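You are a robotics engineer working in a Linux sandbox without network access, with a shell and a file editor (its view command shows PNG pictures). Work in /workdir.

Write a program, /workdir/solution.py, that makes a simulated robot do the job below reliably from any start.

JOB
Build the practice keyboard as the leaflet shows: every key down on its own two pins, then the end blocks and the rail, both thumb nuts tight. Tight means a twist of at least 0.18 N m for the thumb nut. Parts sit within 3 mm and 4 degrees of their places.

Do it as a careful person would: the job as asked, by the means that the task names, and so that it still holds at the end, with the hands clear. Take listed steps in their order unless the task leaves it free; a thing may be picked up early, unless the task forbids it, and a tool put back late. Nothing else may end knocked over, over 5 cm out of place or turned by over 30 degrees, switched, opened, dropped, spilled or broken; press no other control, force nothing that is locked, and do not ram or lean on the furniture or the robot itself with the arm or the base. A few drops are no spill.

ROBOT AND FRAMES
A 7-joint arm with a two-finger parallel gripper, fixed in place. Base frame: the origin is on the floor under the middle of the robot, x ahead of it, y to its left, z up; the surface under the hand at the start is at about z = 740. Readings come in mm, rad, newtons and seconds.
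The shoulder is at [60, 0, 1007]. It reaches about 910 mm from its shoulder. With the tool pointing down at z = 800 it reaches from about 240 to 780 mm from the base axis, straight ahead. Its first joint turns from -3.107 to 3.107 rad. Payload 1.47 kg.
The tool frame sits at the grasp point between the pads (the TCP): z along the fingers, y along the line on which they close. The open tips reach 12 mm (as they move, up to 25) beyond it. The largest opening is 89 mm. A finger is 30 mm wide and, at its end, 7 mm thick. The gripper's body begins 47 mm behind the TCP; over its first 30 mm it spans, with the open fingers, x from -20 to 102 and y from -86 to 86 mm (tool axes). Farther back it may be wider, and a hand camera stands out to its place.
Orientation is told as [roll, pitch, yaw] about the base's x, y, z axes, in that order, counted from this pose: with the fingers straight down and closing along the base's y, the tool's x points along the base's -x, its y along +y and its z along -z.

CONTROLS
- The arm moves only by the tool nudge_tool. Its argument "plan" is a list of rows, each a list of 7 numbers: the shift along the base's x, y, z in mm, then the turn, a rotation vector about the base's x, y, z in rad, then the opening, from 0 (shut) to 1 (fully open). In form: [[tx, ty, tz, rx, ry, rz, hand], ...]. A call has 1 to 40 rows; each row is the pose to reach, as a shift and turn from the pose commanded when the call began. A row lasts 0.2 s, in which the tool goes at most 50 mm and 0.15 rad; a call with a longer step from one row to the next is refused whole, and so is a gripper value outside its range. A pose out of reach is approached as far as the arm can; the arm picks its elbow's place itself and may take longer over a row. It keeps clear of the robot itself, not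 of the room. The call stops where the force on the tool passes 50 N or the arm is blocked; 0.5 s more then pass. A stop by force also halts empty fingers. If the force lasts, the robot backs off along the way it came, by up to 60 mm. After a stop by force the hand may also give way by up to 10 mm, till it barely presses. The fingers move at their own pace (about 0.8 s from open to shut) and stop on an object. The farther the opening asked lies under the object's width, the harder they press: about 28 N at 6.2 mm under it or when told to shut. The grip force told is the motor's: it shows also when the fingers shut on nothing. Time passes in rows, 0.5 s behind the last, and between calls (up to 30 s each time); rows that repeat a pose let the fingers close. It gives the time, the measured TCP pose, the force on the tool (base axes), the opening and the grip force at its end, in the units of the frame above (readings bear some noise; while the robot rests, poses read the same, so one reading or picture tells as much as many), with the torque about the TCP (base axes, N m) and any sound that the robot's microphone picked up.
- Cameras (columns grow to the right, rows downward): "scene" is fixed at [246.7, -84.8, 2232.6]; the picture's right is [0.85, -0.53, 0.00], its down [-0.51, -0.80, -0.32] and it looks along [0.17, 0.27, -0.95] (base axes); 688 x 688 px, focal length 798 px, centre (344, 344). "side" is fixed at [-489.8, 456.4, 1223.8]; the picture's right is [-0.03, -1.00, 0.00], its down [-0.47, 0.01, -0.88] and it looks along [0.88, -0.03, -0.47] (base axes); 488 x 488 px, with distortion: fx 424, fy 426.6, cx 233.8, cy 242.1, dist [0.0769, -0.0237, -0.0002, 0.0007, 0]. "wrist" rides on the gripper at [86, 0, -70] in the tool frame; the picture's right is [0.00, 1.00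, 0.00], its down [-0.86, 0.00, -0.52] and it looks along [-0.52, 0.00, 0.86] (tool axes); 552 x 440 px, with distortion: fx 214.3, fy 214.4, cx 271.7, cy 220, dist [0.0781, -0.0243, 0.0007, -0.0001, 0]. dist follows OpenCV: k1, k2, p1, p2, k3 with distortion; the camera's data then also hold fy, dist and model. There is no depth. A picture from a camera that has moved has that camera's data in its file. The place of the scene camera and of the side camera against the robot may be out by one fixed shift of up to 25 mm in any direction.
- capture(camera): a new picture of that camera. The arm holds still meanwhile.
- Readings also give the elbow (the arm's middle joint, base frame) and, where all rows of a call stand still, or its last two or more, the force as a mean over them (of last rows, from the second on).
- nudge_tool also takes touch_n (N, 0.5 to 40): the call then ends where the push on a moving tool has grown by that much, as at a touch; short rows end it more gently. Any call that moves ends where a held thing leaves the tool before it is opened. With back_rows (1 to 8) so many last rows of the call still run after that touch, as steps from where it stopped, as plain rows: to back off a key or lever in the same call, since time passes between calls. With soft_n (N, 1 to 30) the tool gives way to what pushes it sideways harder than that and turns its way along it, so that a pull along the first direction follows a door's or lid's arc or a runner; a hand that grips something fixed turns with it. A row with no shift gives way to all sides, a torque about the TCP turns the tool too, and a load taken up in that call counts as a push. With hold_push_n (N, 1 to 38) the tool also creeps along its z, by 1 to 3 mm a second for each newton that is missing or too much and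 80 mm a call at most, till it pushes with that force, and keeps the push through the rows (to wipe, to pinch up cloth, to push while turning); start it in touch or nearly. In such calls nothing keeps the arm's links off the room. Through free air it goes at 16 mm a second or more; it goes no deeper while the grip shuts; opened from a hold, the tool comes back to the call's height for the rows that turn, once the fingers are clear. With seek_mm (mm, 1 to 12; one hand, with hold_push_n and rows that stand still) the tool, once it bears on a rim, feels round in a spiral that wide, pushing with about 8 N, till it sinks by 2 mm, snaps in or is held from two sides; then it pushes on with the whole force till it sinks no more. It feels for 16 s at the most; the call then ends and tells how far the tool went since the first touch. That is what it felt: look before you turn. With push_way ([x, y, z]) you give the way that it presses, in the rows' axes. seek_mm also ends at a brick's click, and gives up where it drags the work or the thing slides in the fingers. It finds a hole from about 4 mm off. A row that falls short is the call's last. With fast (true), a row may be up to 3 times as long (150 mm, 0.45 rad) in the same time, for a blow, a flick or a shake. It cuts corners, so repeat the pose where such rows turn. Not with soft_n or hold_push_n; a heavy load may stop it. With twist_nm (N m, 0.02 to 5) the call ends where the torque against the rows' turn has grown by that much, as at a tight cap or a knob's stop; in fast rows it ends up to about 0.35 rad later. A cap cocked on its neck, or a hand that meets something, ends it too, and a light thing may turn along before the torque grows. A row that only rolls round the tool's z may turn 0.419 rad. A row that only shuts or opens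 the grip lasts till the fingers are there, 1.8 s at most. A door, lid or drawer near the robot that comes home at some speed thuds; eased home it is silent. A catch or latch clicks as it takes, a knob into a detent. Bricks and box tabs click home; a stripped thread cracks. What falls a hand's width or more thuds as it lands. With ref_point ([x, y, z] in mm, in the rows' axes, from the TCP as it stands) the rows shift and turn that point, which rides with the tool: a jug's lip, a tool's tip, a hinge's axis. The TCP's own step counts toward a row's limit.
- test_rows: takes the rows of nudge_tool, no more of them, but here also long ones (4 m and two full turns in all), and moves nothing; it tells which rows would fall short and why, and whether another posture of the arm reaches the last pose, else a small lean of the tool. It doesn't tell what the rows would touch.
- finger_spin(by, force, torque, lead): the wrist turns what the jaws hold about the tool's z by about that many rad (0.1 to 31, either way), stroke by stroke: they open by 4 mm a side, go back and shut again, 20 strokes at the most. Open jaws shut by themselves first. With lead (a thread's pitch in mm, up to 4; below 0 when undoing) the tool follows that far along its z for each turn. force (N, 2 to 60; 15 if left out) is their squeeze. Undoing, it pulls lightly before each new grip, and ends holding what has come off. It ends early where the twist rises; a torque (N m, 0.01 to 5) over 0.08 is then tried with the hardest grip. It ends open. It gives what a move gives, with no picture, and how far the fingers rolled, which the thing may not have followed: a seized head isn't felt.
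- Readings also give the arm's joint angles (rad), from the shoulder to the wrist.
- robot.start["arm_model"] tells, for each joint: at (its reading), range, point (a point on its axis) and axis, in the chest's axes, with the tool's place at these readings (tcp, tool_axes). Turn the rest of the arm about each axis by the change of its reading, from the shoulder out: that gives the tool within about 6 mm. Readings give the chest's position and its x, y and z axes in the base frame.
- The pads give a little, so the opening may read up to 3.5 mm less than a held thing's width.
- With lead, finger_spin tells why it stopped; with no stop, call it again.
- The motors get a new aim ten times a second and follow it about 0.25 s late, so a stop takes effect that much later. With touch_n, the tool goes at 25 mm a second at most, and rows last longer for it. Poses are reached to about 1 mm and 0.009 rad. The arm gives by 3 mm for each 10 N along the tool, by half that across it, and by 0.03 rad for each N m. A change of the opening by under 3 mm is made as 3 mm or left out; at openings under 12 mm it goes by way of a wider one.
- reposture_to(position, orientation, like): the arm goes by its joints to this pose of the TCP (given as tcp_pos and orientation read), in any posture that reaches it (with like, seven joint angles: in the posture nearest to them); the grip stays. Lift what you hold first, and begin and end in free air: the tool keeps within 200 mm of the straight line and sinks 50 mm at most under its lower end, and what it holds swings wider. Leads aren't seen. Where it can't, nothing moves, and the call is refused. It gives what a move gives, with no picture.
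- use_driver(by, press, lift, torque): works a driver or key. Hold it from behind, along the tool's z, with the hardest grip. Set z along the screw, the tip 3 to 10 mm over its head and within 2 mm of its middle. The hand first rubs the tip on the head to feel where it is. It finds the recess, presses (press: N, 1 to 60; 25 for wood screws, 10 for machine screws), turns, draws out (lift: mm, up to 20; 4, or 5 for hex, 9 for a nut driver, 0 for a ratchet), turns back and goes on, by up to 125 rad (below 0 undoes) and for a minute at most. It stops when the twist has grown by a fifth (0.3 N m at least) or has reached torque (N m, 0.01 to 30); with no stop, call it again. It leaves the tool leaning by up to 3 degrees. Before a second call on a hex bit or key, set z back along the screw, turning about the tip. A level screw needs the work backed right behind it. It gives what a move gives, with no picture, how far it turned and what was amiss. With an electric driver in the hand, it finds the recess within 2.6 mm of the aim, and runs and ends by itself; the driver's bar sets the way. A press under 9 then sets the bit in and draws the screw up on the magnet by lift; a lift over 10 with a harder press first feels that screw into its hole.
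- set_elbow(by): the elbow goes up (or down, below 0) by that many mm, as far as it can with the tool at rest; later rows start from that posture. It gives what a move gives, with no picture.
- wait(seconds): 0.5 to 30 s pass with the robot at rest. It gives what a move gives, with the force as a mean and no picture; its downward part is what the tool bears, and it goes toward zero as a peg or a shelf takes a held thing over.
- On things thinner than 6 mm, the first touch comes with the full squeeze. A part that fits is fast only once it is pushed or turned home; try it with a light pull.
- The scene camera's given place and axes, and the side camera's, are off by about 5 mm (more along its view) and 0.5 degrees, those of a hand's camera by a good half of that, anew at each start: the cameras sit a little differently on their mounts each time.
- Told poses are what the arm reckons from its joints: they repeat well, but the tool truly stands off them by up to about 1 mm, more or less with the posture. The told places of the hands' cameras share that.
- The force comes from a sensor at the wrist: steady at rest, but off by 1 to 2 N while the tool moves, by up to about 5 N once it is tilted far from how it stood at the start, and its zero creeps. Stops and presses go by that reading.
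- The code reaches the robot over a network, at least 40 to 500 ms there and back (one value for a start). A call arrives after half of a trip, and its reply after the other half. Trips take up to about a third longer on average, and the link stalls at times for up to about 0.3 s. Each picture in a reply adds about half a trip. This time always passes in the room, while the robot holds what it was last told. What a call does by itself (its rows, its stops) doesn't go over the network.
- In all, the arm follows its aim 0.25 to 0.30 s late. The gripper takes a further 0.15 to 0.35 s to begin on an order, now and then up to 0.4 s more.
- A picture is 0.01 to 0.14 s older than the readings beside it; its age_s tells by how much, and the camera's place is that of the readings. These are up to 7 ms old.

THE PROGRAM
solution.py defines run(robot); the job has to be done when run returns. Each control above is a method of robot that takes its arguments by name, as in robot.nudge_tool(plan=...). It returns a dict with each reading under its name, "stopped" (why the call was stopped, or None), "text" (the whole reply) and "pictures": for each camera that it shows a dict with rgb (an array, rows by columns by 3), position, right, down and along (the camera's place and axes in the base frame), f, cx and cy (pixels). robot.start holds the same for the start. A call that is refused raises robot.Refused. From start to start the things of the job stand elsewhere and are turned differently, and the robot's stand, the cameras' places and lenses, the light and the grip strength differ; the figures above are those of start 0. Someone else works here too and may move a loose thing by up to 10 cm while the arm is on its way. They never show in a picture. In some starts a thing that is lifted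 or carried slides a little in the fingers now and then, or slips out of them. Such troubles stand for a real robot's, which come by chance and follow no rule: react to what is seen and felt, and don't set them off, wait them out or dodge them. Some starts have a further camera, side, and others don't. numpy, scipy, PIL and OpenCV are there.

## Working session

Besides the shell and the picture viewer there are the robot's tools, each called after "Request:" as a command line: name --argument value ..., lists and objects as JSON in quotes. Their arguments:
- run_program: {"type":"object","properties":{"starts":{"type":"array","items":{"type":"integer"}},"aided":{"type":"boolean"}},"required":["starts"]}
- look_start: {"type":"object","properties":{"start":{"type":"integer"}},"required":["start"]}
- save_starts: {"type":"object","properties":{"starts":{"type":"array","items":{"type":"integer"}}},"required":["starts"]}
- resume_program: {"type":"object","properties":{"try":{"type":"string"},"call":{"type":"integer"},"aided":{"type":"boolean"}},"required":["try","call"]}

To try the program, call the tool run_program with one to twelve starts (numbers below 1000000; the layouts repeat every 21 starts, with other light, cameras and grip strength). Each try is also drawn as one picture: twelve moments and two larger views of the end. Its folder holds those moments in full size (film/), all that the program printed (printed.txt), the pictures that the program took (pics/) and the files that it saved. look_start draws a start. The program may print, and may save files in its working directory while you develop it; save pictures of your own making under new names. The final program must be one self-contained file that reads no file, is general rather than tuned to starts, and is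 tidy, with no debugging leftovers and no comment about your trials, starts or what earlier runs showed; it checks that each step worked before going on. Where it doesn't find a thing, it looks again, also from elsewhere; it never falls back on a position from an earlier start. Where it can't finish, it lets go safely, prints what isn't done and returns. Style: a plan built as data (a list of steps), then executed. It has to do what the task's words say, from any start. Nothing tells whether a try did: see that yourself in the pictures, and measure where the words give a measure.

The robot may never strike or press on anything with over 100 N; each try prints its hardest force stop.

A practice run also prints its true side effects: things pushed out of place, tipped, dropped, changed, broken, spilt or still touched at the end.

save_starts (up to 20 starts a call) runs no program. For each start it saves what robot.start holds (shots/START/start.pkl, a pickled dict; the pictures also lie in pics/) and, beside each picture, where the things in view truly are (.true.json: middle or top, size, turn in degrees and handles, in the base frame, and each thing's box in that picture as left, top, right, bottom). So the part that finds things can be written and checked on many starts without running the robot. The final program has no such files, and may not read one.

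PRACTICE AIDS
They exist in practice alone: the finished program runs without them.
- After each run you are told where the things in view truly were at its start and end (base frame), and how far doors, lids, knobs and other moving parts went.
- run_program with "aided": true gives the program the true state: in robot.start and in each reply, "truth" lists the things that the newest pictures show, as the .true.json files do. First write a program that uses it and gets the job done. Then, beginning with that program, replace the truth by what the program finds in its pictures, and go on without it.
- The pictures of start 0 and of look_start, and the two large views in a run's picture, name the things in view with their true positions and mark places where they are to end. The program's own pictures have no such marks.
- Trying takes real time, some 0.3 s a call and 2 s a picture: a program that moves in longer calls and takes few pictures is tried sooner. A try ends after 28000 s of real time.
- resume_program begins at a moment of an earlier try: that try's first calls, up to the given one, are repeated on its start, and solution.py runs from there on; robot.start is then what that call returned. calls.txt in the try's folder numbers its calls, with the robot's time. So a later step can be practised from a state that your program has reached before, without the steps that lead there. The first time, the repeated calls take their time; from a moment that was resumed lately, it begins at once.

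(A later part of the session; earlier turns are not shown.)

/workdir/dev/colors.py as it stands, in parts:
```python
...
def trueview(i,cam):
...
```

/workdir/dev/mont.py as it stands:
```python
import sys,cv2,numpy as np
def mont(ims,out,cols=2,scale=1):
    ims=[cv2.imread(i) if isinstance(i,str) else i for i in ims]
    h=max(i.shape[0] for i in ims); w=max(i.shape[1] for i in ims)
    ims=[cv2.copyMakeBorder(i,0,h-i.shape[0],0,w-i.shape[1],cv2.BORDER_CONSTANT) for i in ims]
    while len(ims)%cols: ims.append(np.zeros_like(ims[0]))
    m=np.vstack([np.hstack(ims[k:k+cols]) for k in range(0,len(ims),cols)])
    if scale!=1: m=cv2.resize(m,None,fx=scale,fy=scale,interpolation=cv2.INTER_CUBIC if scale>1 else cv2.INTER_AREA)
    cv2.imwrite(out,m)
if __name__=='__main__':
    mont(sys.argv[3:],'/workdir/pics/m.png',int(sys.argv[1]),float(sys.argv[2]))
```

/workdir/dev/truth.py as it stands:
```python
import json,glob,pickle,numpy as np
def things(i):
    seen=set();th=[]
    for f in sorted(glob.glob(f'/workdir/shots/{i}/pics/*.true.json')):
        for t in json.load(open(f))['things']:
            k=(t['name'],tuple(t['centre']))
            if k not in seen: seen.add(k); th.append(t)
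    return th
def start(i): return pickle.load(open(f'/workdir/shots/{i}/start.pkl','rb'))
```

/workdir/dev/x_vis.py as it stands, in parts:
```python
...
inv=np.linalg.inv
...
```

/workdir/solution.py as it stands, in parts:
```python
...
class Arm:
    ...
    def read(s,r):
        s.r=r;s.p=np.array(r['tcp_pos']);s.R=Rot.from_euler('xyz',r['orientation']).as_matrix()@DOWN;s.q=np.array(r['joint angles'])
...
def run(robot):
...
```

```bash
cd /workdir
mkdir -p src; cat > src/1_geo.py <<'E'
"""Builds the practice keyboard: white keys, black keys, end blocks, rail, thumb nuts.

The scene camera tells roughly where the parts lie. The wrist camera, calibrated on the
key bed, measures each part before the grip, in the grip, over its pins and in its seat.
Lengths are in mm, angles in rad, poses are 4 x 4 matrices.
"""
from dataclasses import dataclass, field
from itertools import product

import cv2
import numpy as np
from numpy.linalg import inv, norm
from scipy.optimize import least_squares
from scipy.spatial.transform import Rotation


class Trouble(Exception):
    """A step did not work out."""


# ---------------------------------------------------------------------------- poses

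def pose(shift=(0, 0, 0), turn=(0, 0, 0)):
    """The pose with this place and this rotation vector."""
    T = np.eye(4)
    T[:3, :3] = cv2.Rodrigues(np.array(turn, float))[0]
    T[:3, 3] = shift
    return T


def flat(x, y, z, yaw=0.0):
    return pose((x, y, z), (0, 0, yaw))


def nudged(v):
    """A small pose from three shifts in mm and three turns in hundredths of a rad."""
    return pose(v[:3], np.asarray(v[3:6]) / 100)


def raised(T, dz):
    return pose((0, 0, dz)) @ T


def apply(T, points):
    return np.asarray(points, float) @ T[:3, :3].T + T[:3, 3]


def turn_of(R):
    return Rotation.from_matrix(R[:3, :3]).as_rotvec()


def yaw_of(T):
    return np.arctan2(T[1, 0] - T[0, 1], T[0, 0] + T[1, 1])


def wrap(angle):
    return (angle + np.pi) % (2 * np.pi) - np.pi


def apart(A, B):
    return norm(A[:2, 3] - B[:2, 3])


def between(A, B, share):
    T = pose(turn=share * turn_of(B @ inv(A))) @ A
    T[:3, 3] = A[:3, 3] + share * (B[:3, 3] - A[:3, 3])
    return T


def lattice(*axes):
    return np.array(list(product(*axes)), float)


def box_points(box, step):
    """Points throughout a box (x0, x1, y0, y1, z0, z1), its corners included."""
    return lattice(*(np.linspace(a, b, int((b - a) / step) + 2) for a, b in np.reshape(box, (3, 2))))


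# ---------------------------------------------------------------------------- the kit
# A part's frame lies on its underside, with y along it towards the keyboard's rear.

@dataclass(eq=False)
class Shape:
    name: str
    boxes: list                 # its solid, as boxes (x0, x1, y0, y1, z0, z1)
    faces: list                 # (colour, corners counter-clockwise from above)
    probes: list                # (colour, points): what tells it from other things
    anchor: tuple               # (colour, y): a spot on its axis that a search starts from
    height: float               # of its main top face
    width: float = 0.0          # between the jaws
    grip_y: float = 0.0         # where along it the jaws take it
    grip_z: float = 0.0         # how high over its underside the finger tips end
    dot: tuple = None           # (x, colour) of a white key's dot
    rim: np.ndarray = field(init=False)
    rim_along: np.ndarray = field(init=False)
    rim_colour: np.ndarray = field(init=False)

    def __post_init__(self):
        rim, along, colours = [], [], []
        for colour, corners in self.faces:
            corners = np.array(corners, float)
            for a, b in zip(corners, np.roll(corners, -1, 0)):
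                length = norm(b - a)
                count = int(np.clip(length / 2, 1, 45))
                margin = min(1.5 / length, 0.5)
                for share in np.linspace(margin, 1 - margin, count):
                    rim.append(a + share * (b - a))
                    along.append((b - a) / length)
                    colours.append(colour)
        self.rim, self.rim_along, self.rim_colour = np.array(rim), np.array(along), np.array(colours)

    @property
    def half_length(self):
        return max(box[3] for box in self.boxes)

    def body(self, step=20):
        return np.vstack([box_points(box, step) for box in self.boxes])


def oblong(x0, x1, y0, y1, z):
    return [(x0, y0, z), (x1, y0, z), (x1, y1, z), (x0, y1, z)]


def disc(x, y, z, radius, count=12):
    angles = np.arange(count) * 2 * np.pi / count
    radius = radius / np.cos(np.pi / count)
    return [(x + radius * np.cos(a), y + radius * np.sin(a), z) for a in angles]


def white_key(name, half, head, dot, grip_z):
    """half: half the tail's width; head: the middle of the head, from the tail's axis."""
    left, right, top = head - 11.25, head + 11.25, 20.0
    outline = [(left, -95), (right, -95), (right, -44.7), (half, -44.7), (half, 46.3),
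               (-half, 46.3), (-half, -44.7), (left, -44.7)]
    outline = [(x, y, top) for i, (x, y) in enumerate(outline)
               if norm(np.subtract((x, y), outline[i - 1])) > 0.1]
    return Shape(
        name, [(-half, half, -44.7, 95, 0, top), (left, right, -95, -44.7, 0, top)],
        [("ivory", outline), ("red", oblong(-half, half, 46.3, 71.4, top)),
         ("wood", oblong(-half, half, 71.4, 95, top)), ("hole", disc(0, 83.1, top, 2.05))],
        [], ("red", 59), top, 2 * half, 0.0, grip_z, (head, dot))


def key_probes(half, rear, front, colour, top):
    across = (2.5 - half, half - 2.5)
    return [("red", lattice(across, (rear - 45, rear - 36, rear - 27), [20])),
            ("wood", lattice(across, (rear - 20, rear - 4), [20])),
            (colour, lattice((-2.5, 2.5), np.linspace(front, rear - 56, 8), [top])),
            ("not red", lattice((-half - 4, half + 4), (rear - 42, rear - 30), [20]))]


def bar_probes(half, length, top):
    along = np.linspace(8 - length, length - 8, 12)
    return [("mahogany", lattice((4 - half, 0, half - 4), along, [top])),
            ("mahogany", lattice((4 - half, half - 4), (6 - length, length - 5), [top])),
            ("not mahogany", lattice((-half - 5, half + 5), along, [top])),
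            ("green", lattice((-half - 14, half + 14), along, [top])),
            ("green", lattice((-6, 6), (-length - 14, length + 14), [top]))]


# Colours are told as log(red / green), log(blue / green), log(green), less those of the table.
WHITE_KEYS = {
    "C": white_key("C", 6.4, 4.85, (1.05, 0.12, -0.2), 9),
    "D": white_key("D", 6.3, 0.0, (0.72, -0.55, -0.1), 9),
    "E": white_key("E", 6.4, -4.85, (0.28, -0.85, 0.35), 9),
    "F": white_key("F", 6.05, 5.2, (-0.3, -0.25, 0.25), 11),
    "G": white_key("G", 6.05, 1.7, (-0.15, 0.6, -0.1), 9),
    "A": white_key("A", 6.05, -1.7, (0.5, 0.7, -0.35), 9),
    "B": white_key("B", 6.05, -5.2, (0.7, 0.42, 0.15), 9),
    "high C": white_key("high C", 11.25, 0.0, (1.05, 0.12, -0.2), 11),
}
WHITE_KEY = Shape("white key", WHITE_KEYS["D"].boxes, [], key_probes(6.3, 95, -52, "ivory", 20), ("red", 59), 20)
BLACK_KEY = Shape(
    "black key", [(-6.05, 6.05, -68.5, 68.5, 0, 20), (-5, 5, -66, 19, 20, 31.2)],
    [("red", oblong(-6.05, 6.05, 20, 44.8, 20)), ("wood", oblong(-6.05, 6.05, 44.8, 68.5, 20)),
     ("hole", disc(0, 56.4, 20, 2.05)), ("black", oblong(-4.65, 4.65, -64, 18.4, 31.2))],
    key_probes(6.05, 68.5, -58, "black", 28), ("red", 32), 20, 12.1, 0.0, 16)
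END_BLOCK = Shape(
    "end block", [(-14.8, 14.8, -80, 95, 0, 31), (-14.8, 14.8, -95, -80, 0, 22.5)],
    [("mahogany", [(-14.8, -95, 22.5), (14.8, -95, 22.5), (14.8, -80, 31), (14.8, 95, 31),
                   (-14.8, 95, 31), (-14.8, -80, 31)]), ("hole", disc(0, 58.1, 31, 3.6))],
    bar_probes(14.8, 95, 28), ("mahogany", 0), 31, 29.6, 0.0, 20)
RAIL = Shape(
    "rail", [(-11, 11, -125, 125, 0, 12)],
    [("mahogany", oblong(-11, 11, -125, 125, 12)),
     ("hole", disc(0, 110.3, 12, 3.6)), ("hole", disc(0, -110.3, 12, 3.6))],
    bar_probes(11, 125, 12), ("mahogany", 0), 12, 22, 20.0, 3)
THUMB_NUT = Shape(
    "thumb nut", [(-8.5, 8.5, -8.5, 8.5, 0, 14.4)],
    [("brass", disc(0, 0, 14.4, 12.2, 36)), ("hole", disc(0, 0, 14.4, 3.1))],
    [("brass", np.array(disc(0, 0, 14.4, 8))), ("not brass", np.array(disc(0, 0, 14.4, 16))),
     ("green", np.array(disc(0, 0, 14.4, 22)))], ("brass", 0), 14.4, 24.4, 0.0, 4)

BOARD_TOP, FELT_TOP, STUD_TOP = 14.6, 22.0, 72.0
REAR_PIN_Y, REAR_PIN_TOP = 83.2, 48.0
STUD_X, STUD_Y = 110.3, 58.2
KEY_BED = Shape(
    "key bed", [(-129.8, 129.8, -102.75, 102.75, 0, BOARD_TOP),
                (-93.9, 93.9, -82.7, -10.3, BOARD_TOP, FELT_TOP), (-93.9, 93.9, 70.6, 94.9, BOARD_TOP, FELT_TOP)],
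    [("wood", oblong(-129.8, 129.8, -102.75, 102.75, BOARD_TOP)),
     ("green", oblong(-93.9, 93.9, -82.7, -10.3, FELT_TOP)), ("green", oblong(-93.9, 93.9, 70.6, 94.9, FELT_TOP))],
    [("wood", lattice(np.linspace(-120, 120, 7), (2, 30, 58), [18])),
     ("wood", lattice((-122, -102, 102, 122), np.linspace(-94, 94, 5), [18])),
     ("green", lattice(np.linspace(-85, 85, 5), (-76, -46, -17, 82), [18])),
     ("green", np.vstack([lattice((-140, 140), np.linspace(-90, 90, 5), [18]),
                          lattice(np.linspace(-110, 110, 5), (-113, 113), [18])]))],
    ("wood", 30), 18)

# The leaflet stands on the table and leans back; its frame lies in the middle of its lower edge.
LEAFLET_HALF, LEAFLET_RUN, LEAFLET_RISE = 212.0, 152.0, 260.0

E
cat > src/2_vision.py <<'E'

# ---------------------------------------------------------------------------- pictures

COLOURS = {
    "green": [((0.0, 0.0, -0.05), (0.06, 0.06, 0.35)), ((0.02, -0.04, -0.9), (0.08, 0.1, 0.5)),
              ((-0.17, -0.11, -0.3), (0.1, 0.08, 0.4))],
    "ivory": [((0.22, 0.13, 0.58), (0.05, 0.06, 0.25))],
    "wood": [((0.37, -0.16, 0.25), (0.07, 0.09, 0.25)), ((0.28, -0.02, 0.6), (0.06, 0.06, 0.15))],
    "flank": [((0.36, -0.36, -0.7), (0.09, 0.14, 0.35))],
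    "red": [((1.08, 0.22, -0.85), (0.17, 0.1, 0.3)), ((0.72, 0.22, -0.25), (0.12, 0.07, 0.2))],
    "black": [((0.21, 0.14, -1.1), (0.06, 0.1, 0.55))],
    "mahogany": [((0.58, 0.06, -0.9), (0.15, 0.1, 0.4)), ((0.38, 0.15, -0.15), (0.07, 0.06, 0.25))],
    "brass": [((0.52, -1.0, -0.1), (0.14, 0.32, 0.35)), ((0.25, -0.4, 0.7), (0.12, 0.25, 0.15))],
}


def log_colours(rgb):
    logs = np.log(cv2.GaussianBlur(rgb.astype(np.float32), (0, 0), 0.6) + 6)
    return np.dstack([logs[..., 0] - logs[..., 1], logs[..., 2] - logs[..., 1], logs[..., 1]])


def table_colour(rgb):
    """The green of the table in this picture, against which all other colours are told."""
    colours = log_colours(rgb).reshape(-1, 3)
    lit = colours[colours[:, 2] > 3.7]
    limit = min(np.percentile(lit[:, 0], 8) + 0.07, -0.02)
    return np.median(lit[lit[:, 0] < limit], axis=0)


def told_pose(picture):
    axes = np.column_stack([picture["right"], picture["down"], picture["along"]])
    return pose(picture["position"], turn_of(axes))


def sample(image, uv):
    """The image at the pixel places uv; 0 outside of it."""
    flat_uv = uv.reshape(-1, 2).astype(np.float32)
    count = len(flat_uv)
    flat_uv = np.vstack([flat_uv, np.zeros((1024 - count % 1024, 2), np.float32)]).reshape(-1, 1024, 2)
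    values = cv2.remap(image, flat_uv, None, cv2.INTER_LINEAR)
    return values.reshape(-1, *image.shape[2:])[:count].reshape(uv.shape[:-1] + image.shape[2:])


def hidden(points, eye, boxes):
    """Which of the points are hidden from the eye by the boxes (all in one frame)."""
    rays = eye - points
    rays = np.where(np.abs(rays) < 1e-9, 1e-9, rays)
    covered = np.zeros(len(points), bool)
    for box in boxes:
        low, high = np.reshape(box, (3, 2)).T
        a, b = (low + 0.05 - points) / rays, (high - 0.05 - points) / rays
        enter, leave = np.minimum(a, b).max(1), np.maximum(a, b).min(1)
        covered |= (leave > np.maximum(enter, 0)) & (enter < 1)
    return covered


class View:
    """A picture with the pose of its camera and the solids that are known to be in its way."""

    def __init__(self, picture, camera, green, tool=None):
        self.image = picture["rgb"].astype(np.float32)
        self.camera, self.tool = camera, tool
        self.focal = np.array([picture["f"], picture.get("fy", picture["f"])])
        self.centre = np.array([picture["cx"], picture["cy"]]) - 0.45
        self.lens = np.array(picture.get("dist", np.zeros(5)), float)
        self.solids = []                                    # (pose, boxes)
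        self.colours = log_colours(picture["rgb"]) - green.astype(np.float32)
        likely = {name: sum(np.exp(-0.5 * (((self.colours - np.float32(mean)) / np.float32(spread)) ** 2).sum(2))
                            for mean, spread in modes) for name, modes in COLOURS.items()}
        total = sum(likely.values()) + 1e-4
        self.chance = {name: value / total for name, value in likely.items()}
        brightness = self.colours[..., 2]
        around = cv2.dilate(brightness, np.ones((9, 9), np.uint8))
        self.chance["hole"] = np.clip((around - brightness) / 0.5, 0, 1) * (brightness < -0.4)

    def pixels(self, seen):
        """The pixel places of points that are given in the camera's frame."""
        depth = np.maximum(seen[..., 2], 1e-3)
        x, y = seen[..., 0] / depth, seen[..., 1] / depth
        r2 = np.minimum(x * x + y * y, 3.2)
        k1, k2, p1, p2, k3 = self.lens
        gain = 1 + r2 * (k1 + r2 * (k2 + r2 * k3))
        bent = np.stack([x * gain + 2 * p1 * x * y + p2 * (r2 + 2 * x * x),
                         y * gain + p1 * (r2 + 2 * y * y) + 2 * p2 * x * y], -1)
        return np.clip(bent * self.focal + self.centre, -1e4, 1e4)

    def project(self, points):
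        return self.pixels(apply(inv(self.camera), points))

    def shows(self, points):
        uv = self.project(points)
        free = (uv > 3).all(1) & (uv < np.array(self.image.shape[1::-1]) - 4).all(1)
        for T, boxes in self.solids:
            back = inv(T)
            free &= ~hidden(apply(back, points), apply(back, self.camera[:3, 3]), boxes)
        return free

    def chance_at(self, colour, points):
        if colour.startswith("not "):
            return 1 - self.chance_at(colour[4:], points)
        return sample(self.chance[colour], self.project(points))


def match(view, probes, places, level):
    """How well the probes fit at each of the places (x, y, yaw): from 0 to 1."""
    cos, sin = np.cos(places[:, 2:3]), np.sin(places[:, 2:3])
    score = np.ones(len(places))
    for colour, points in probes:
        x, y, z = points.T
        world = np.stack([places[:, :1] + cos * x - sin * y, places[:, 1:2] + sin * x + cos * y,
                          np.broadcast_to(level + z, (len(places), len(z)))], -1)
        score *= 0.02 + view.chance_at(colour, world.astype(np.float32)).mean(1)
    return score ** (1 / len(probes))


def polish(view, probes, place, level, steps):
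    """Climbs to the best match near a place, by steps of (shift, turn)."""
    for shift, turn in steps:
        places = place + lattice(*[np.arange(-2, 3)] * 3) * (shift, shift, turn)
        scores = match(view, probes, places, level)
        weights = np.exp((scores - scores.max()) / 0.004)
        place = weights @ places / weights.sum()
    return scores.max(), place


def search(view, shape, level, spots, least=0.6):
    """The poses at which the shape lies on the table, with its anchor among the spots; best first."""
    colour, anchor_y = shape.anchor
    spots = spots[view.chance_at(colour, np.c_[spots, np.full(len(spots), level + shape.height)]) > 0.45]
    spots = spots[::len(spots) // 2500 + 1]
    yaws = np.zeros(1) if shape is THUMB_NUT else np.arange(0, 2 * np.pi if anchor_y else np.pi, np.radians(5))
    if shape is THUMB_NUT:
        spots = (spots[:, None] + lattice((-4, 4), (-4, 4))).reshape(-1, 2)
    if not len(spots):
        return []
    places = np.vstack([np.c_[spots + anchor_y * np.array([np.sin(yaw), -np.cos(yaw)]), np.full(len(spots), yaw)]
                        for yaw in yaws])
    rough = [(name, points[::len(points) // 6 + 1]) for name, points in shape.probes]
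    scores = np.concatenate([match(view, rough, chunk, level) for chunk in np.array_split(places, len(yaws))])
    anchors = np.tile(spots, (len(yaws), 1))
    found = []
    for _ in range(30):
        best = scores.argmax()
        if scores[best] < 0.6 * least:
            break
        scores[norm(anchors - anchors[best], axis=1) < max(16, shape.width)] = 0
        steps = [(3, 0.03), (2, 0.02), (1, 0.01), (0.7, 0.005)]
        score, (x, y, yaw) = polish(view, shape.probes, places[best], level, steps)
        if score > least:
            found.append((score, flat(x, y, level, yaw)))
    kept = []
    for score, T in sorted(found, key=lambda hit: -hit[0]):
        offsets = [np.abs(apply(inv(other), T[:3, 3])) for _, other in kept]
        if all(x > 15 or y > shape.half_length + 8 for x, y, _ in offsets):
            kept.append((score, T))
    return kept


def name_white_key(view, T):
    """Which white key lies at T, by its dot and its outline."""
    costs = {}
    for key in WHITE_KEYS.values():
        x, colour = key.dot
        dot = np.array(disc(x, -73, 20, 6) + disc(x, -73, 20, 4))
        seen = sample(view.colours, view.project(apply(T, dot))).mean(0)
        grid = lattice(np.arange(-17, 17.1, 2), (-89, -55, -30, -5, 20), [20])
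        inside = hidden(grid - (0, 0, 1), np.array([0, 0, 1e5]), key.boxes)
        misfit = np.abs(view.chance_at("ivory", apply(T, grid)) - inside).mean()
        costs[key] = norm((seen - colour) * (1, 1, 0.4)) + 2.5 * misfit
    return min(costs, key=costs.get)


def find_leaflet(view, level, spots):
    """The leaflet's pose and how well it matches."""
    def on_sheet(across, up):
        return np.array([(x, s * LEAFLET_RUN, s * LEAFLET_RISE) for x in across for s in up])

    across = np.linspace(-200, 200, 7)
    probes = [("ivory", on_sheet(across, (0.04, 0.3, 0.6, 0.96))),
              ("ivory", on_sheet((-202, 202), np.linspace(0.05, 0.95, 6))),
              ("green", lattice(across, [-10], [0])),
              ("not ivory", np.vstack([on_sheet((-224, 224), (0.1, 0.4, 0.7)), on_sheet(across, [1.06])]))]
    places = np.array([(x, y, np.arctan2(y, x) - np.pi / 2 + turn)
                       for x, y in spots for turn in np.arange(-1.3, 1.31, 0.1)])
    scores = match(view, probes, places, level)
    steps = [(10, 0.05), (6, 0.03), (4, 0.02), (2, 0.01)]
    score, (x, y, yaw) = max((polish(view, probes, places[i], level, steps) for i in np.argsort(-scores)[:6]),
                             key=lambda hit: hit[0])
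    return score, flat(x, y, level, yaw)


def trace(view, shape, T, reach):
    """Finds the shape's edges within reach pixels of where the pose T puts them.

    Gives the rim points found, their pixel places and normals, and how many were looked for.
    """
    visible = view.shows(apply(T, shape.rim))
    visible &= ~hidden(shape.rim, apply(inv(T), view.camera[:3, 3]), shape.boxes)
    points, colours = shape.rim[visible], shape.rim_colour[visible]
    if not len(points):
        return points, np.zeros((0, 2)), np.zeros((0, 2)), 0
    uv = view.project(apply(T, points))
    along = view.project(apply(T, points + shape.rim_along[visible])) - uv
    along /= norm(along, axis=1, keepdims=True) + 1e-9
    outward = along[:, ::-1] * (-1, 1)
    offsets = np.arange(-reach - 2.5, reach + 2.51, 0.25)
    line = uv[:, None] + offsets[:, None] * outward[:, None]
    profile = sum(sample(view.image, line + k * along[:, None]) for k in (-0.8, 0, 0.8)) / 3
    slope = norm(profile[:, 4:] - profile[:, :-4], axis=2)
    offsets, line = offsets[2:-2], line[:, 2:-2]
    fitting = np.zeros_like(slope)
    for colour in set(colours):
        rows = colours == colour
        inner = sample(view.chance[colour], line[rows] - 1.8 * outward[rows, None])
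        outer = sample(view.chance[colour], line[rows] + 1.8 * outward[rows, None])
        fitting[rows] = (0.1 + inner) * (1.4 - outer)
    peak = (slope >= np.roll(slope, 1, 1)) & (slope >= np.roll(slope, -1, 1)) & (np.abs(offsets) <= reach)
    merit = peak * np.sqrt(slope) * fitting * np.exp(-0.5 * (offsets / reach) ** 2)
    rows, best = np.arange(len(points)), merit.argmax(1)
    top = slope[rows, best]
    weight = np.maximum(slope - 0.5 * top[:, None], 0) * (np.abs(offsets - offsets[best, None]) <= 1.5)
    shift = weight @ offsets / (weight.sum(1) + 1e-9)
    good = (top > 4) & (merit[rows, best] > 0)
    return points[good], (uv + shift[:, None] * outward)[good], outward[good], len(points)


def adjust(views, shape, arrange, spread, reaches):
    """Fits numbers x, expected within spread of 0, to the shape's edges in the views.

    arrange(x) puts the views' cameras in place and gives the shape's pose. The answer is that
    pose, x, and the share of the visible edges that were found where the fit puts them.
    """
    spread = np.array(spread, float)
    scaled = np.zeros(len(spread))

    def misses(scaled):
        T = arrange(scaled * spread)
        return np.concatenate([((view.project(apply(T, points)) - uv) * outward).sum(1)
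                               for view, (points, uv, outward, _) in zip(views, edges)])

    def costs(scaled):
        miss = misses(scaled) / max(0.35, reach / 5)
        return np.r_[0.6 * np.sign(miss) * np.sqrt(np.log1p(miss ** 2)), scaled]

    for reach in reaches:
        edges = [trace(view, shape, arrange(scaled * spread), reach) for view in views]
        scaled = least_squares(costs, scaled, max_nfev=10).x
    looked_for = sum(count for *_, count in edges)
    share = (np.abs(misses(scaled)) < 0.8).sum() / max(looked_for, 25)
    return arrange(scaled * spread), scaled * spread, share


def refine(view, shape, T, spread, reaches=(6, 4, 2.5, 1.5, 1.5)):
    """The shape's pose near T from its edges, and the share of them that fit."""
    T, _, share = adjust([view], shape, lambda x: T @ nudged(x), spread, reaches)
    return T, share

E
cat > dev/t_detect.py <<'E'
import sys,time; sys.path.insert(0,'/workdir/dev')
exec(open('/workdir/src/1_geo.py').read()+open('/workdir/src/2_vision.py').read())
from truth import *
from mont import mont
import colors
NM={'red':'C','ora':'D','yel':'E','gre':'F','blu':'G','pur':'A','pin':'B','wid':'high C','bla':'black key','end':'end block','key':'key bed'}
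ims=[];dots={}
for i in map(int,sys.argv[1:]):
    s=start(i);p=s['pictures']['scene'];t0=time.time()
    v=View(p,colors.trueview(i,'scene')[0].T,table_colour(p['rgb']))
    g=lattice(np.arange(-300,1100,4),np.arange(-1100,1100,4));r=norm(g-(60,0),axis=1);g=g[(r<950)&(r>180)]
    gr=g[v.chance_at('green',np.c_[g,np.full(len(g),740)])>.9]
    im=p['rgb'][:,:,::-1].copy();o=[];th=things(i)
    m=(v.chance['green']>.8).astype(np.uint8);m=cv2.morphologyEx(m,cv2.MORPH_OPEN,np.ones((7,7)));n,l,st,_=cv2.connectedComponentsWithStats(m)
    big=np.isin(l,[k for k in range(1,n) if st[k,4]>.15*st[1:,4].max()]);hull=cv2.convexHull(np.argwhere(big)[:,::-1].astype(np.int32));m=cv2.fillConvexPoly(np.zeros(m.shape,np.float32),hull,1)
    g=g[sample(m,v.project(np.c_[g,np.full(len(g),740)]))>.5]
    for sh in (KEY_BED,WHITE_KEY,BLACK_KEY,END_BLOCK,RAIL,THUMB_NUT):
        hits=search(v,sh,740,g,.5);o.append(sh.name[:3]+':')
        for sc,T in hits:
            k=name_white_key(v,T) if sh is WHITE_KEY else sh
            near=min(th,key=lambda t:norm(np.array(t['centre'][:2])-T[:2,3]));d=norm(np.array(near['centre'][:2])-T[:2,3])
            bad=sh not in(RAIL,THUMB_NUT) and (NM[near['name'][:3]]!=k.name or d>10)
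            if bad or sc<.72 or sh in(RAIL,THUMB_NUT): o.append('%.2f'%sc+('!%s/%s/%d'%(k.name[:6],near['name'][:3],d) if bad else ''))
            else:o.append('.')
            if sh is WHITE_KEY and d<10:
                kk=WHITE_KEYS.get(NM[near['name'][:3]])
                if kk: x=kk.dot[0];dots.setdefault(kk.name,[]).append(sample(v.colours,v.project(apply(T,np.array(disc(x,-73,20,6)+disc(x,-73,20,4))))).mean(0))
            for b in k.boxes: cv2.polylines(im,[v.project(apply(T,oblong(*b[:4],b[5]))).round().astype(np.int32)],True,(0,0,255) if bad else (255,255,0))
    sc,L=find_leaflet(v,740,g[(g%24==(12,4)).all(1)]);o.append('leaf %.2f'%sc)
    cv2.polylines(im,[v.project(apply(L,[(-212,0,0),(212,0,0),(212,152,260),(-212,152,260)])).round().astype(np.int32)],True,(255,0,255),2)
    print(i,''.join(x if x=='.' else ' '+x for x in o),'t%.1f'%(time.time()-t0));ims.append(im)
for k,d in dots.items():print(k,np.median(d,0).round(2),np.std(d,0).round(2))
mont(ims[:12],'/workdir/pics/m.png',4,.6)
E
python3 dev/t_detect.py $(seq 0 20)
```

```text
0  key:. 0.66!key be/key/68 0.66!key be/key/24 0.64!key be/key/41 0.63!key be/key/26 0.63!key be/key/137 0.61!key be/key/83 0.61!key be/key/75 0.59!key be/key/87 whi:. 0.88!B/pur/3.... 0.60!high C/wid/368 0.53!F/bla/37 0.53!high C/wid/335 bla:..... 0.62!black /pur/27 0.61!black /ora/25 0.60!black /yel/27 0.57!black /gre/26 0.56!black /red/26 0.52!black /wid/27 end:.. 0.78!end bl/bla/207 0.67!end bl/yel/82 0.62!end bl/wid/72 0.62!end bl/blu/192 0.60!end bl/end/96 0.55!end bl/pur/78 0.53!end bl/pur/46 0.51!end bl/wid/57 rai: 1.02 0.80 0.72 0.63 0.61 0.60 0.59 0.55 thu: 1.02 1.01 0.77 0.70 0.64 0.58 leaf 0.93 t2.6
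1  key:. 0.73!key be/key/62 0.67!key be/key/74 0.65!key be/key/113 0.65!key be/key/66 0.65!key be/key/74 0.62!key be/bla/66 0.59!key be/bla/118 0.57!key be/bla/97 whi:. 0.90!B/wid/3..... 0.79!F/pur/13 0.64!F/bla/325 0.55!F/wid/27 0.54!F/bla/52 0.53!B/bla/34 bla:..... 0.64!black /blu/27 0.62!black /pur/25 0.61!black /ora/25 0.60!black /yel/27 0.56!black /pin/25 0.56!black /gre/24 0.56!black /wid/30 0.54!black /red/26 end:. 0.79!end bl/key/160 0.66 0.64!end bl/bla/141 0.64!end bl/end/40 0.61!end bl/end/90 0.61!end bl/bla/25 0.59!end bl/blu/74 0.58!end bl/bla/29 0.54!end bl/end/22 0.54!end bl/yel/50 0.53!end bl/bla/198 rai: 1.02 0.78 0.66 0.62 0.61 0.61 0.57 0.53 0.51 thu: 1.01 1.01 0.68 0.64 0.63 0.55 leaf 0.91 t2.7
2  key:. 0.66!key be/key/44 0.66!key be/key/56 0.64!key be/key/112 0.64!key be/key/32 0.61!key be/key/81 0.59!key be/key/133 0.57!key be/bla/84 whi: 0.90!B/wid/3. 0.86!A/red/5.. 0.78!B/bla/27. 0.57!high C/bla/331 0.56!F/bla/319 0.52!G/bla/61 0.51!B/bla/90 bla:..... 0.59!black /ora/30 0.58!black /pin/24 0.54!black /wid/28 0.53!black /blu/24 0.50!black /red/24 end:.. 0.77!end bl/key/149 0.59!end bl/end/40 0.58!end bl/pin/76 0.52!end bl/gre/252 0.52!end bl/red/64 0.51!end bl/bla/119 rai: 0.77 0.71 0.70 0.69 0.63 0.61 0.56 0.50 thu: 1.01 1.00 0.65 0.62 0.59 0.56 0.54 leaf 0.93 t2.3
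3  key: 0.61!key be/wid/276 0.57!key be/wid/239 0.56!key be/wid/227 0.54!key be/wid/251 0.53!key be/wid/287 0.53!key be/wid/216 whi: 0.91!C/wid/2..... 0.83!B/pur/3. 0.60!high C/bla/380 0.50!F/red/14 0.50!D/bla/91 bla:..... 0.61!black /blu/25 0.60!black /pur/26 0.59!black /ora/27 0.59!black /red/27 0.58!black /pin/25 0.55!black /yel/27 0.54!black /gre/26 end:.. 0.63!end bl/bla/50 0.61!end bl/bla/47 0.61!end bl/pur/82 0.61!end bl/pin/79 0.60!end bl/red/76 0.59!end bl/end/52 0.58!end bl/wid/62 0.57!end bl/bla/53 0.56!end bl/bla/46 0.52!end bl/end/247 0.50!end bl/blu/138 rai: 0.82 0.71 0.67 0.65 0.63 0.62 0.62 0.61 0.58 0.57 0.55 0.55 0.52 thu: 1.01 0.74 0.66 0.63 0.62 0.59 0.57 0.55 0.55 leaf 0.82 t2.2
4  key: 0.51!key be/end/133 whi: 0.93!B/pur/3.. 0.90!F/bla/28. 0.89!C/wid/3 0.71 0.64!B/wid/280 0.55!high C/red/121 0.54!high C/pin/118 0.50!B/wid/338 bla:.... 0.72 0.65!black /pur/25 0.64!black /blu/23 0.62!black /pin/26 0.61!black /ora/27 0.55!black /wid/28 end:.. 0.71!end bl/bla/68 0.68!end bl/bla/45 0.63!end bl/bla/81 0.62!end bl/ora/54 0.61!end bl/end/33 0.56!end bl/pin/45 0.55!end bl/gre/76 0.52!end bl/bla/48 0.51!end bl/pur/50 0.50!end bl/end/172 0.50!end bl/bla/178 rai: 0.90 0.79 0.78 0.69 0.62 0.61 0.60 0.51 0.51 thu: 1.02 1.02 0.79 0.66 0.60 0.56 0.55 leaf 0.93 t2.2
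5  key: 0.53!key be/wid/108 0.52!key be/key/34 0.51!key be/wid/168 whi:.... 0.85!C/wid/4 0.77!B/bla/27 0.62!high C/bla/323 0.60!G/gre/340 0.59!high C/bla/284 0.59!B/bla/266 0.57!F/bla/32 0.52!B/gre/282 bla:.... 0.66!black /ora/26 0.64!black /yel/28 0.57!black /pur/25 0.53!black /wid/28 end:. 0.80!end bl/bla/168. 0.63!end bl/end/86 0.63!end bl/end/84 0.62!end bl/bla/177 0.61!end bl/end/85 0.58!end bl/end/35 0.57!end bl/bla/100 0.55!end bl/bla/31 0.51!end bl/wid/70 rai: 1.01 0.75 0.70 0.69 0.66 0.63 0.61 0.55 thu: 1.02 1.02 0.80 0.68 0.62 0.60 0.57 0.54 leaf 0.83 t2.1
6  key:. 0.66!key be/key/23 0.61!key be/red/122 0.61!key be/key/70 0.61!key be/gre/140 0.57!key be/key/79 0.56!key be/red/123 0.56!key be/key/60 0.51!key be/key/23 whi: 0.89!B/yel/2..... 0.60!high C/wid/354 0.60!B/bla/68 0.52!B/wid/328 bla:... 0.63!black /gre/25 0.62!black /red/25 0.60!black /blu/26 0.54!black /yel/27 0.52!black /pur/24 0.50!black /pin/24 end:.. 0.71!end bl/yel/101 0.64!end bl/blu/74 0.60!end bl/pin/54 0.59!end bl/pin/81 0.55!end bl/yel/61 0.55!end bl/gre/56 0.53!end bl/pur/68 rai: 0.76 0.73 0.70 0.70 0.62 0.60 0.60 0.60 thu: 1.01 1.01 0.65 0.59 0.58 0.55 leaf 0.88 t2.2
7  key:. 0.69!key be/key/84 0.67!key be/key/74 0.65!key be/key/42 0.62!key be/pin/122 0.62!key be/key/117 0.59!key be/key/86 0.58!key be/key/59 0.57!key be/pin/123 whi:.... 0.88!B/pur/1.. 0.82!B/wid/3 0.58!F/bla/32 0.57!high C/bla/282 0.56!B/bla/31 0.52!F/bla/89 0.51!B/bla/60 0.51!F/bla/302 bla:..... 0.65!black /red/27 0.62!black /pur/27 0.62!black /blu/26 0.61!black /pin/27 0.60!black /yel/27 0.59!black /wid/24 0.58!black /ora/25 0.56!black /gre/27 end:. 0.78!end bl/key/176 0.73!end bl/pur/75 0.66 0.63!end bl/bla/175 0.61!end bl/wid/51 0.58!end bl/bla/45 0.58!end bl/bla/32 0.57!end bl/bla/116 0.56!end bl/end/82 0.52!end bl/end/40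 rai: 1.02 0.80 0.67 0.64 0.64 0.61 0.59 0.54 0.52 thu: 1.02 1.01 0.75 0.59 0.58 0.57 0.54 0.53 leaf 0.93 t2.2
8  key:. 0.64!key be/key/141 0.64!key be/key/107 0.63!key be/key/68 0.61!key be/bla/129 0.60!key be/key/138 0.58!key be/bla/114 0.57!key be/key/152 0.57!key be/key/54 0.54!key be/bla/109 whi: 0.90!B/yel/5 0.89!A/red/2.. 0.85!G/pur/1. 0.82!high C/ora/12 0.58!B/bla/85 0.54!high C/bla/360 0.53!G/bla/27 bla:.... 0.64 0.61!black /pur/30 0.61!black /red/24 0.60!black /pin/26 0.59!black /gre/25 0.59!black /yel/25 0.56!black /blu/26 end:.. 0.78!end bl/key/182 0.63!end bl/pin/172 0.60!end bl/end/100 0.58!end bl/bla/40 0.56!end bl/end/54 0.54!end bl/pin/50 rai: 1.01 0.76 0.71 0.64 0.64 0.60 0.59 0.54 0.51 0.50 thu: 0.99 0.61 0.57 leaf 0.93 t2.6
9  key: 0.61!key be/pin/115 0.59!key be/bla/90 0.59!key be/key/140 0.58!key be/key/118 0.56!key be/pin/83 0.54!key be/key/120 0.53!key be/wid/210 0.53!key be/key/123 0.51!key be/wid/220 0.51!key be/pin/50 whi:...... 0.77!B/pur/2 0.71!F/bla/30 0.58!B/bla/272 bla:... 0.63!black /red/26 0.59!black /gre/25 0.57!black /wid/27 0.55!black /ora/27 0.53!black /pin/27 0.51!black /blu/25 end:.. 0.63!end bl/wid/58 0.62!end bl/blu/181 0.60!end bl/red/63 0.60!end bl/end/60 0.60!end bl/pin/73 0.59!end bl/ora/53 0.57!end bl/red/60 0.55!end bl/bla/173 0.52!end bl/key/160 rai: 0.76 0.73 0.66 0.63 0.62 0.62 0.61 0.61 0.60 0.57 thu: 1.01 0.95 0.73 0.62 0.62 0.59 0.57 leaf 0.86 t2.2
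10  key: 0.53!key be/bla/103 0.53!key be/key/60 0.52!key be/key/98 0.52!key be/bla/58 0.51!key be/end/235 0.50!key be/wid/215 whi:.... 0.84!B/pur/3... 0.60!high C/bla/92 0.58!high C/wid/379 0.57!G/bla/29 0.52!G/pur/20 0.52!high C/wid/322 bla:..... 0.59!black /yel/31 0.55!black /ora/25 0.55!black /pin/29 0.54!black /bla/30 0.53!black /bla/18 0.53!black /blu/26 0.52!black /gre/27 0.51!black /wid/26 0.51!black /red/29 end:.. 0.71!end bl/key/167 0.65!end bl/pin/72 0.60!end bl/bla/147 0.58!end bl/bla/74 0.57!end bl/bla/24 0.54!end bl/pur/49 0.52!end bl/red/209 0.51!end bl/bla/29 0.50!end bl/wid/125 rai: 0.88 0.79 0.70 0.67 0.63 0.62 0.58 0.58 thu: 1.01 1.01 0.74 0.67 0.61 leaf 0.94 t2.3
11  key:. 0.68!key be/key/23 0.68!key be/key/26 0.67!key be/key/28 0.65!key be/key/32 0.61!key be/key/138 0.60!key be/key/90 0.58!key be/key/91 0.55!key be/bla/84 0.51!key be/key/115 whi:. 0.94!B/pur/3.... 0.84!B/wid/4 0.59!F/wid/27 0.58!G/bla/377 0.58!high C/wid/381 0.57!F/blu/118 0.50!high C/ora/370 bla:..... 0.70!black /ora/26 0.64!black /yel/28 0.63!black /pur/27 0.63!black /red/25 0.53!black /wid/28 0.53!black /pin/24 end:. 0.79!end bl/bla/212 0.67!end bl/end/104 0.63!end bl/blu/238 0.59!end bl/pin/79 0.56!end bl/bla/14 0.54!end bl/wid/65 0.53!end bl/bla/51 0.53!end bl/red/57 rai: 1.01 0.83 0.64 0.64 0.61 0.60 0.57 0.55 0.52 0.51 0.50 thu: 1.02 1.02 0.78 0.67 0.62 0.60 0.58 0.55 leaf 0.92 t2.2
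12  key: 0.59!key be/bla/208 0.57!key be/bla/178 0.54!key be/end/219 0.54!key be/key/116 0.51!key be/bla/121 whi:...... 0.60!high C/bla/384 0.58!high C/ora/108 bla:.... 0.58!black /blu/24 0.58!black /red/26 0.56!black /yel/28 0.55!black /pur/28 0.51!black /gre/41 end:.. 0.66!end bl/pur/77 0.65!end bl/wid/71 0.65!end bl/blu/65 0.61!end bl/blu/112 0.60!end bl/pin/67 0.58!end bl/bla/44 0.53!end bl/red/56 0.51!end bl/pin/322 rai: 0.79 0.70 0.70 0.68 0.64 0.62 0.60 0.60 0.59 0.59 0.57 thu: 1.01 1.01 0.72 0.66 0.61 0.57 0.55 leaf 0.85 t2.1
13  key:. 0.70!key be/key/54 0.66!key be/key/76 0.63!key be/key/96 0.60!key be/key/70 0.59!key be/key/105 0.55!key be/key/95 whi:... 0.89!B/wid/1.. bla:.... 0.57!black /gre/26 0.55!black /red/27 0.53!black /ora/26 0.51!black /pin/30 0.51!black /blu/27 end:.. 0.78!end bl/blu/243 0.67!end bl/bla/58 0.65!end bl/gre/58 0.62!end bl/red/71 0.56!end bl/yel/156 0.55!end bl/end/30 0.51!end bl/bla/41 0.50!end bl/pin/104 0.50!end bl/yel/163 rai: 0.93 0.79 0.70 0.68 0.66 0.63 0.62 thu: 1.02 0.77 0.67 0.63 leaf 0.94 t2.7
14  key: 0.68 0.61!key be/key/95 0.61!key be/key/124 0.61!key be/bla/49 0.60!key be/bla/94 0.56!key be/bla/68 0.55!key be/key/101 0.54!key be/key/131 0.52!key be/key/146 0.51!key be/key/102 0.51!key be/key/77 whi: 0.90!B/pur/4... 0.85!B/blu/6.. 0.58!high C/yel/340 0.51!high C/yel/306 0.51!D/bla/33 bla:... 0.65!black /pur/26 0.65!black /yel/26 0.65!black /ora/26 0.58!black /pin/26 0.55!black /blu/24 end:.. 0.82!end bl/key/189 0.68!end bl/blu/156 0.65!end bl/bla/30 0.61!end bl/pin/66 0.52!end bl/bla/33 rai: 1.02 0.81 0.70 0.69 0.61 0.59 thu: 1.01 0.96 0.74 0.72 0.72 0.71 0.70 0.68 0.67 0.60 0.52 leaf 0.93 t2.6
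15  key: 0.65 0.64!key be/key/127 0.63!key be/key/120 0.58!key be/red/111 0.58!key be/key/131 0.57!key be/key/132 0.55!key be/pin/137 0.55!key be/key/140 0.53!key be/gre/104 0.51!key be/key/71 whi:...... 0.63!high C/bla/375 0.60!F/wid/110 0.55!G/bla/40 0.54!high C/bla/322 0.53!F/bla/290 0.50!B/bla/31 bla:.... 0.68!black /blu/25 0.67!black /red/26 0.65!black /gre/25 0.65!black /ora/27 0.64!black /pin/25 0.61!black /yel/28 end:.. 0.76!end bl/key/175 0.67!end bl/bla/71 0.64!end bl/pin/77 0.63!end bl/ora/69 0.56!end bl/red/75 0.54!end bl/yel/117 0.51!end bl/pur/68 rai: 0.79 0.74 0.68 0.68 0.65 0.63 0.61 0.61 0.61 thu: 1.02 1.02 0.77 0.69 0.69 0.53 0.53 leaf 0.95 t2.0
16  key:. 0.72!key be/key/69 0.71!key be/key/67 0.69!key be/key/77 0.64!key be/key/73 0.64!key be/key/100 0.64!key be/key/78 0.63!key be/key/115 whi:... 0.87!A/red/0... 0.82!B/blu/8 bla:.... 0.69!black /ora/24 0.62!black /gre/27 0.57!black /pin/26 0.55!black /pur/25 0.54!black /yel/27 0.51!black /wid/27 end:.. 0.74!end bl/ora/155 0.64!end bl/pin/66 0.62!end bl/wid/73 0.57!end bl/bla/41 0.53!end bl/bla/36 0.53!end bl/bla/108 0.51!end bl/ora/71 rai: 0.80 0.79 0.71 0.62 0.60 0.59 0.55 0.53 0.52 0.51 thu: 1.02 0.74 0.62 0.59 0.55 0.55 leaf 0.95 t2.0
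17  key: 0.68!key be/key/65 0.61!key be/key/77 0.60!key be/bla/86 0.59!key be/bla/119 0.57!key be/key/134 0.57!key be/bla/109 0.56!key be/key/66 0.56!key be/bla/117 0.52!key be/key/106 0.51!key be/wid/232 whi:.. 0.88!B/pur/3... 0.83!B/wid/3. 0.76!B/bla/28 0.63!F/wid/19 0.54!F/yel/16 bla:..... 0.61!black /gre/28 0.60!black /yel/27 0.59!black /bla/26 0.58!black /pur/26 0.58!black /pin/26 0.57!black /ora/25 0.54!black /red/29 0.54!black /wid/31 0.50!black /blu/26 end:.. 0.64!end bl/bla/50 0.61!end bl/bla/99 0.60!end bl/yel/53 0.56!end bl/bla/94 0.53!end bl/bla/74 0.53!end bl/blu/119 0.53!end bl/red/61 0.52!end bl/end/249 0.51!end bl/end/209 rai: 0.80 0.79 0.77 0.66 0.63 0.62 0.60 0.59 0.58 0.56 0.53 0.53 thu: 1.02 0.93 0.76 0.68 0.58 0.57 0.55 0.53 leaf 0.94 t1.9
18  key: 0.62 0.60!key be/bla/143 0.58!key be/bla/148 0.55!key be/bla/137 0.55!key be/bla/148 0.53!key be/key/28 0.50!key be/bla/148 whi:.. 0.79!F/gre/18 0.79!B/blu/16 0.77!B/pur/6. bla: 0.77!black /bla/10.. 0.64 0.53!black /wid/22 0.52!black /pur/23 0.51!black /ora/21 end: 1.01!end bl/end/18. 0.78!end bl/key/156 0.66!end bl/ora/56 0.64!end bl/bla/26 0.64!end bl/wid/64 0.63!end bl/pur/70 0.58!end bl/red/71 0.55!end bl/end/230 0.54!end bl/bla/29 rai: 0.82 0.76 0.74 0.65 0.61 0.59 0.59 0.56 0.54 thu: 1.01 0.92 0.66 0.66 0.65 0.60 0.50 leaf 0.72 t2.2
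19  key:. 0.70!key be/key/107 0.69!key be/key/67 0.68!key be/key/93 0.66!key be/key/127 0.66!key be/key/33 0.64!key be/key/66 0.62!key be/key/35 0.60!key be/bla/134 whi: 0.91!C/wid/2...... 0.59!high C/gre/439 0.52!F/bla/27 bla:.... 0.62!black /red/30 0.61!black /ora/24 0.60!black /blu/26 0.59!black /pur/23 0.53!black /gre/27 0.51!black /wid/25 end:.. 0.78!end bl/key/168 0.63!end bl/key/181 0.56!end bl/gre/61 0.55!end bl/end/75 0.53!end bl/bla/72 0.53!end bl/bla/50 0.52!end bl/wid/71 rai: 1.01 0.76 0.73 0.65 0.65 0.59 thu: 1.01 0.89 0.66 0.63 0.62 0.57 0.57 0.53 leaf 0.93 t1.9
20  key: 0.71 0.61!key be/key/121 0.59!key be/pur/113 0.57!key be/end/202 0.57!key be/key/127 0.57!key be/bla/294 0.56!key be/bla/87 0.55!key be/key/62 0.53!key be/key/108 0.52!key be/bla/130 whi:..... 0.86!B/wid/2. 0.60!high C/wid/345 0.54!F/wid/23 0.54!B/wid/344 bla:.... 0.65!black /yel/26 0.64!black /pur/27 0.63!black /pin/27 0.58!black /ora/23 0.56!black /wid/26 0.55!black /red/28 end:.. 0.81!end bl/bla/143 0.64!end bl/pin/74 0.61!end bl/red/66 0.52!end bl/end/190 0.51!end bl/pur/67 rai: 0.76 0.75 0.75 0.63 0.61 0.59 0.56 0.51 thu: 1.02 1.01 0.77 0.68 0.62 0.59 0.56 0.52 leaf 0.80 t2.0
E [ 0.31 -0.57  0.32] [0.04 0.27 0.17]
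A [0.34 0.34 0.15] [0.05 0.07 0.16]
C [0.46 0.12 0.32] [0.04 0.02 0.1 ]
high C [0.43 0.09 0.13] [0.09 0.02 0.1 ]
D [ 0.65 -0.34 -0.1 ] [0.07 0.09 0.15]
F [ 0.03 -0.07  0.4 ] [0.06 0.05 0.08]
B [0.41 0.25 0.46] [0.05 0.03 0.07]
G [0.15 0.37 0.39] [0.04 0.07 0.11]
```

```bash
cd /workdir; python3 - <<'E'
import re
s=open('src/1_geo.py').read()
a=s.index('# Colours are told as'); b=s.index('BLACK_KEY = Shape(')
s=s[:a]+'''WHITE_KEYS = {key.name: key for key in (
    white_key("C", 6.4, 4.85, 0, 9), white_key("D", 6.3, 0.0, -47, 9), white_key("E", 6.4, -4.85, -83, 9),
    white_key("F", 6.05, 5.2, -135, 11), white_key("G", 6.05, 1.7, 106, 9), white_key("A", 6.05, -1.7, 62, 9),
    white_key("B", 6.05, -5.2, 30, 9), white_key("high C", 11.25, 0.0, 0, 11))}
WHITE_KEY = Shape("white key", WHITE_KEYS["D"].boxes, [], key_probes(6.3, 95, -58, "ivory", 20), ("red", 59), 20)
'''+s[b:]
s=s.replace('dot: tuple = None           # (x, colour) of a white key\'s dot','dot: tuple = None           # (x, hue in degrees) of a white key\'s dot')
s=s.replace('def white_key(name, half, head, dot, grip_z):','def white_key(name, half, head, hue, grip_z):').replace('grip_z, (head, dot))','grip_z, (head, hue))')
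s=s.replace('''            ("not red", lattice((-half - 4, half + 4), (rear - 42, rear - 30), [20]))]''','''            ("not red", lattice((-half - 4, half + 4), (rear - 42, rear - 30), [20])),
            ("not " + colour, lattice((-half - 4, half + 4), np.linspace(front + 20, rear - 56, 6), [top]))]''')
s=s.replace('''    return [("red", lattice(across, (rear - 45, rear - 36, rear - 27), [20])),
            ("wood", lattice(across, (rear - 20, rear - 4), [20])),''','''    return [("red", lattice(across, (rear - 46, rear - 36, rear - 26), [20])),
            ("wood", lattice(across, (rear - 21, rear - 3), [20])),''')
open('src/1_geo.py','w').write(s)
s=open('src/2_vision.py').read()
a=s.index('def name_white_key'); b=s.index('def find_leaflet')
s=s[:a]+'''def name_white_key(view, T):
    """Which white key lies at T, by the hue of its dot and by its outline."""
    grid = lattice(np.arange(-17, 17.1, 2), (-90, -87, -58, -52, -30, -5, 20), [20])
    ivory = view.chance_at("ivory", apply(T, grid))
    costs = {}
    for key in WHITE_KEYS.values():
        x, hue = key.dot
        dot = np.array(disc(x, -73.3, 20, 6) + disc(x, -73.3, 20, 4))
        red, blue, _ = sample(view.colours, view.project(apply(T, dot))).mean(0) - COLOURS["ivory"][0][0]
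        inside = hidden(grid - (0, 0, 1), np.array([0, 0, 1e5]), key.boxes)
        costs[key] = abs(wrap(np.arctan2(blue, red) - np.radians(hue))) + 4 * np.abs(ivory - inside).mean()
    return min(costs, key=costs.get)


'''+s[b:]
s=s.replace('COLOURS = {','# Means and spreads of log(red / green), log(blue / green), log(green), less those of the table.\nCOLOURS = {')
s=s.replace('spots, least=0.6)','spots, least=0.84)').replace('scores[best] < 0.6 * least','scores[best] < 0.5 * least')
s=s.replace('''        steps = [(3, 0.03), (2, 0.02), (1, 0.01), (0.7, 0.005)]
        score, (x, y, yaw) = polish(view, shape.probes, places[best], level, steps)''','''        steps = [(3, 0.04), (2, 0.025), (1.5, 0.015), (1, 0.01), (0.7, 0.005)]
        score, (x, y, yaw) = polish(view, shape.probes, places[best], level, steps)''')
open('src/2_vision.py','w').write(s)
s=open('dev/t_detect.py').read()
s=s.replace("search(v,sh,740,g,.5)","search(v,sh,740,g,.8)").replace("if bad or sc<.72 or sh in(RAIL,THUMB_NUT)","if bad or sc<.87").replace("sh.name[:3]+':'","sh.name[0]")
s=s.replace("for k,d in dots.items():print(k,np.median(d,0).round(2),np.std(d,0).round(2))","for k,d in dots.items():d=np.array(d)-(.22,.13,0);h=np.degrees(np.arctan2(d[:,1],d[:,0]));print(k,np.percentile(h,[10,50,90]).round(),end=' ')").replace("or d>10","or d>20")
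open('dev/t_detect.py','w').write(s)
E
python3 dev/t_detect.py $(seq 0 20)
```

```text
0  k. w.. 0.86 0.86 0.84 b 0.85 0.85 0.84 0.82 e.. r. 0.80 t.. leaf 0.93 t2.2
1  k. w... 0.86 0.85 0.84 b. 0.84 0.83 0.83 0.80 e. r. t.. leaf 0.91 t2.3
2  k. w 0.86 0.85 0.85 b 0.85 0.80 e.. r t.. leaf 0.93 t2.3
3  k w. 0.87 0.87 0.86 0.85 0.84 0.83 b 0.84 0.83 0.83 e.. r 0.82 t. leaf 0.82 t2.0
4  k w.... b... 0.86 e.. r. t.. leaf 0.93 t2.1
5  k w.... b... 0.84 e. 0.80!end bl/bla/168 r. t.. 0.80 leaf 0.83 t2.3
6  k w.. 0.85 0.84 0.80 b 0.86 0.85 0.82 e. 0.83 r t.. leaf 0.88 t2.0
7  k. w...... 0.86 b. 0.87 0.86 0.84 0.83 e. r. t.. leaf 0.93 t2.0
8  k w 0.89!G/yel/5. 0.86 0.86 0.86 0.82 b 0.85 0.85 0.80 0.80 e.. r. t. leaf 0.93 t1.8
9  k w. 0.87 0.85 0.84 0.82 b 0.85 0.82 e.. r t.. leaf 0.86 t1.8
10  k w.. 0.87 0.85 0.85 0.81!G/pin/6 0.81 b. 0.86 0.84 0.81 e.. r. t.. leaf 0.94 t1.9
11  k. w..... 0.87 b... 0.85 0.82 e. r. 0.83 t.. leaf 0.92 t2.0
12  k w.... 0.87 0.86 b. 0.84 0.83 e.. r t.. leaf 0.85 t1.8
13  k. w.. 0.86 0.86 0.82 b.. 0.83 0.81 e.. r. t. leaf 0.94 t1.8
14  k w.. 0.86 0.84 0.81 b. 0.85 0.85 e.. 0.82!end bl/key/189 r. 0.81 t.. leaf 0.93 t1.8
15  k w..... 0.82 b... 0.80 e.. r t.. leaf 0.95 t1.8
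16  k. w... 0.86 0.86 0.85 0.81!A/blu/7 b 0.85 0.85 0.84 0.84 e.. r t. leaf 0.95 t1.9
17  k w...... 0.85 b.. 0.86 0.84 0.83 e.. r 0.80 t.. leaf 0.94 t1.8
18  k w 0.81 b e.. r 0.82 t.. leaf 0.72 t1.8
19  k. w.. 0.84 0.84 0.84 0.81 b 0.82 0.81 0.81 e.. r. t.. leaf 0.93 t1.7
20  k w..... 0.86 b. 0.86 0.85 e.. 0.81!end bl/bla/143 r t.. leaf 0.80 t1.8
C [-5. -2.  5.] E [-84. -83. -82.] D [-50. -48. -43.] A [59. 63. 66.] F [-139. -135. -131.] B [28. 31. 45.] G [104. 110. 116.] 
```

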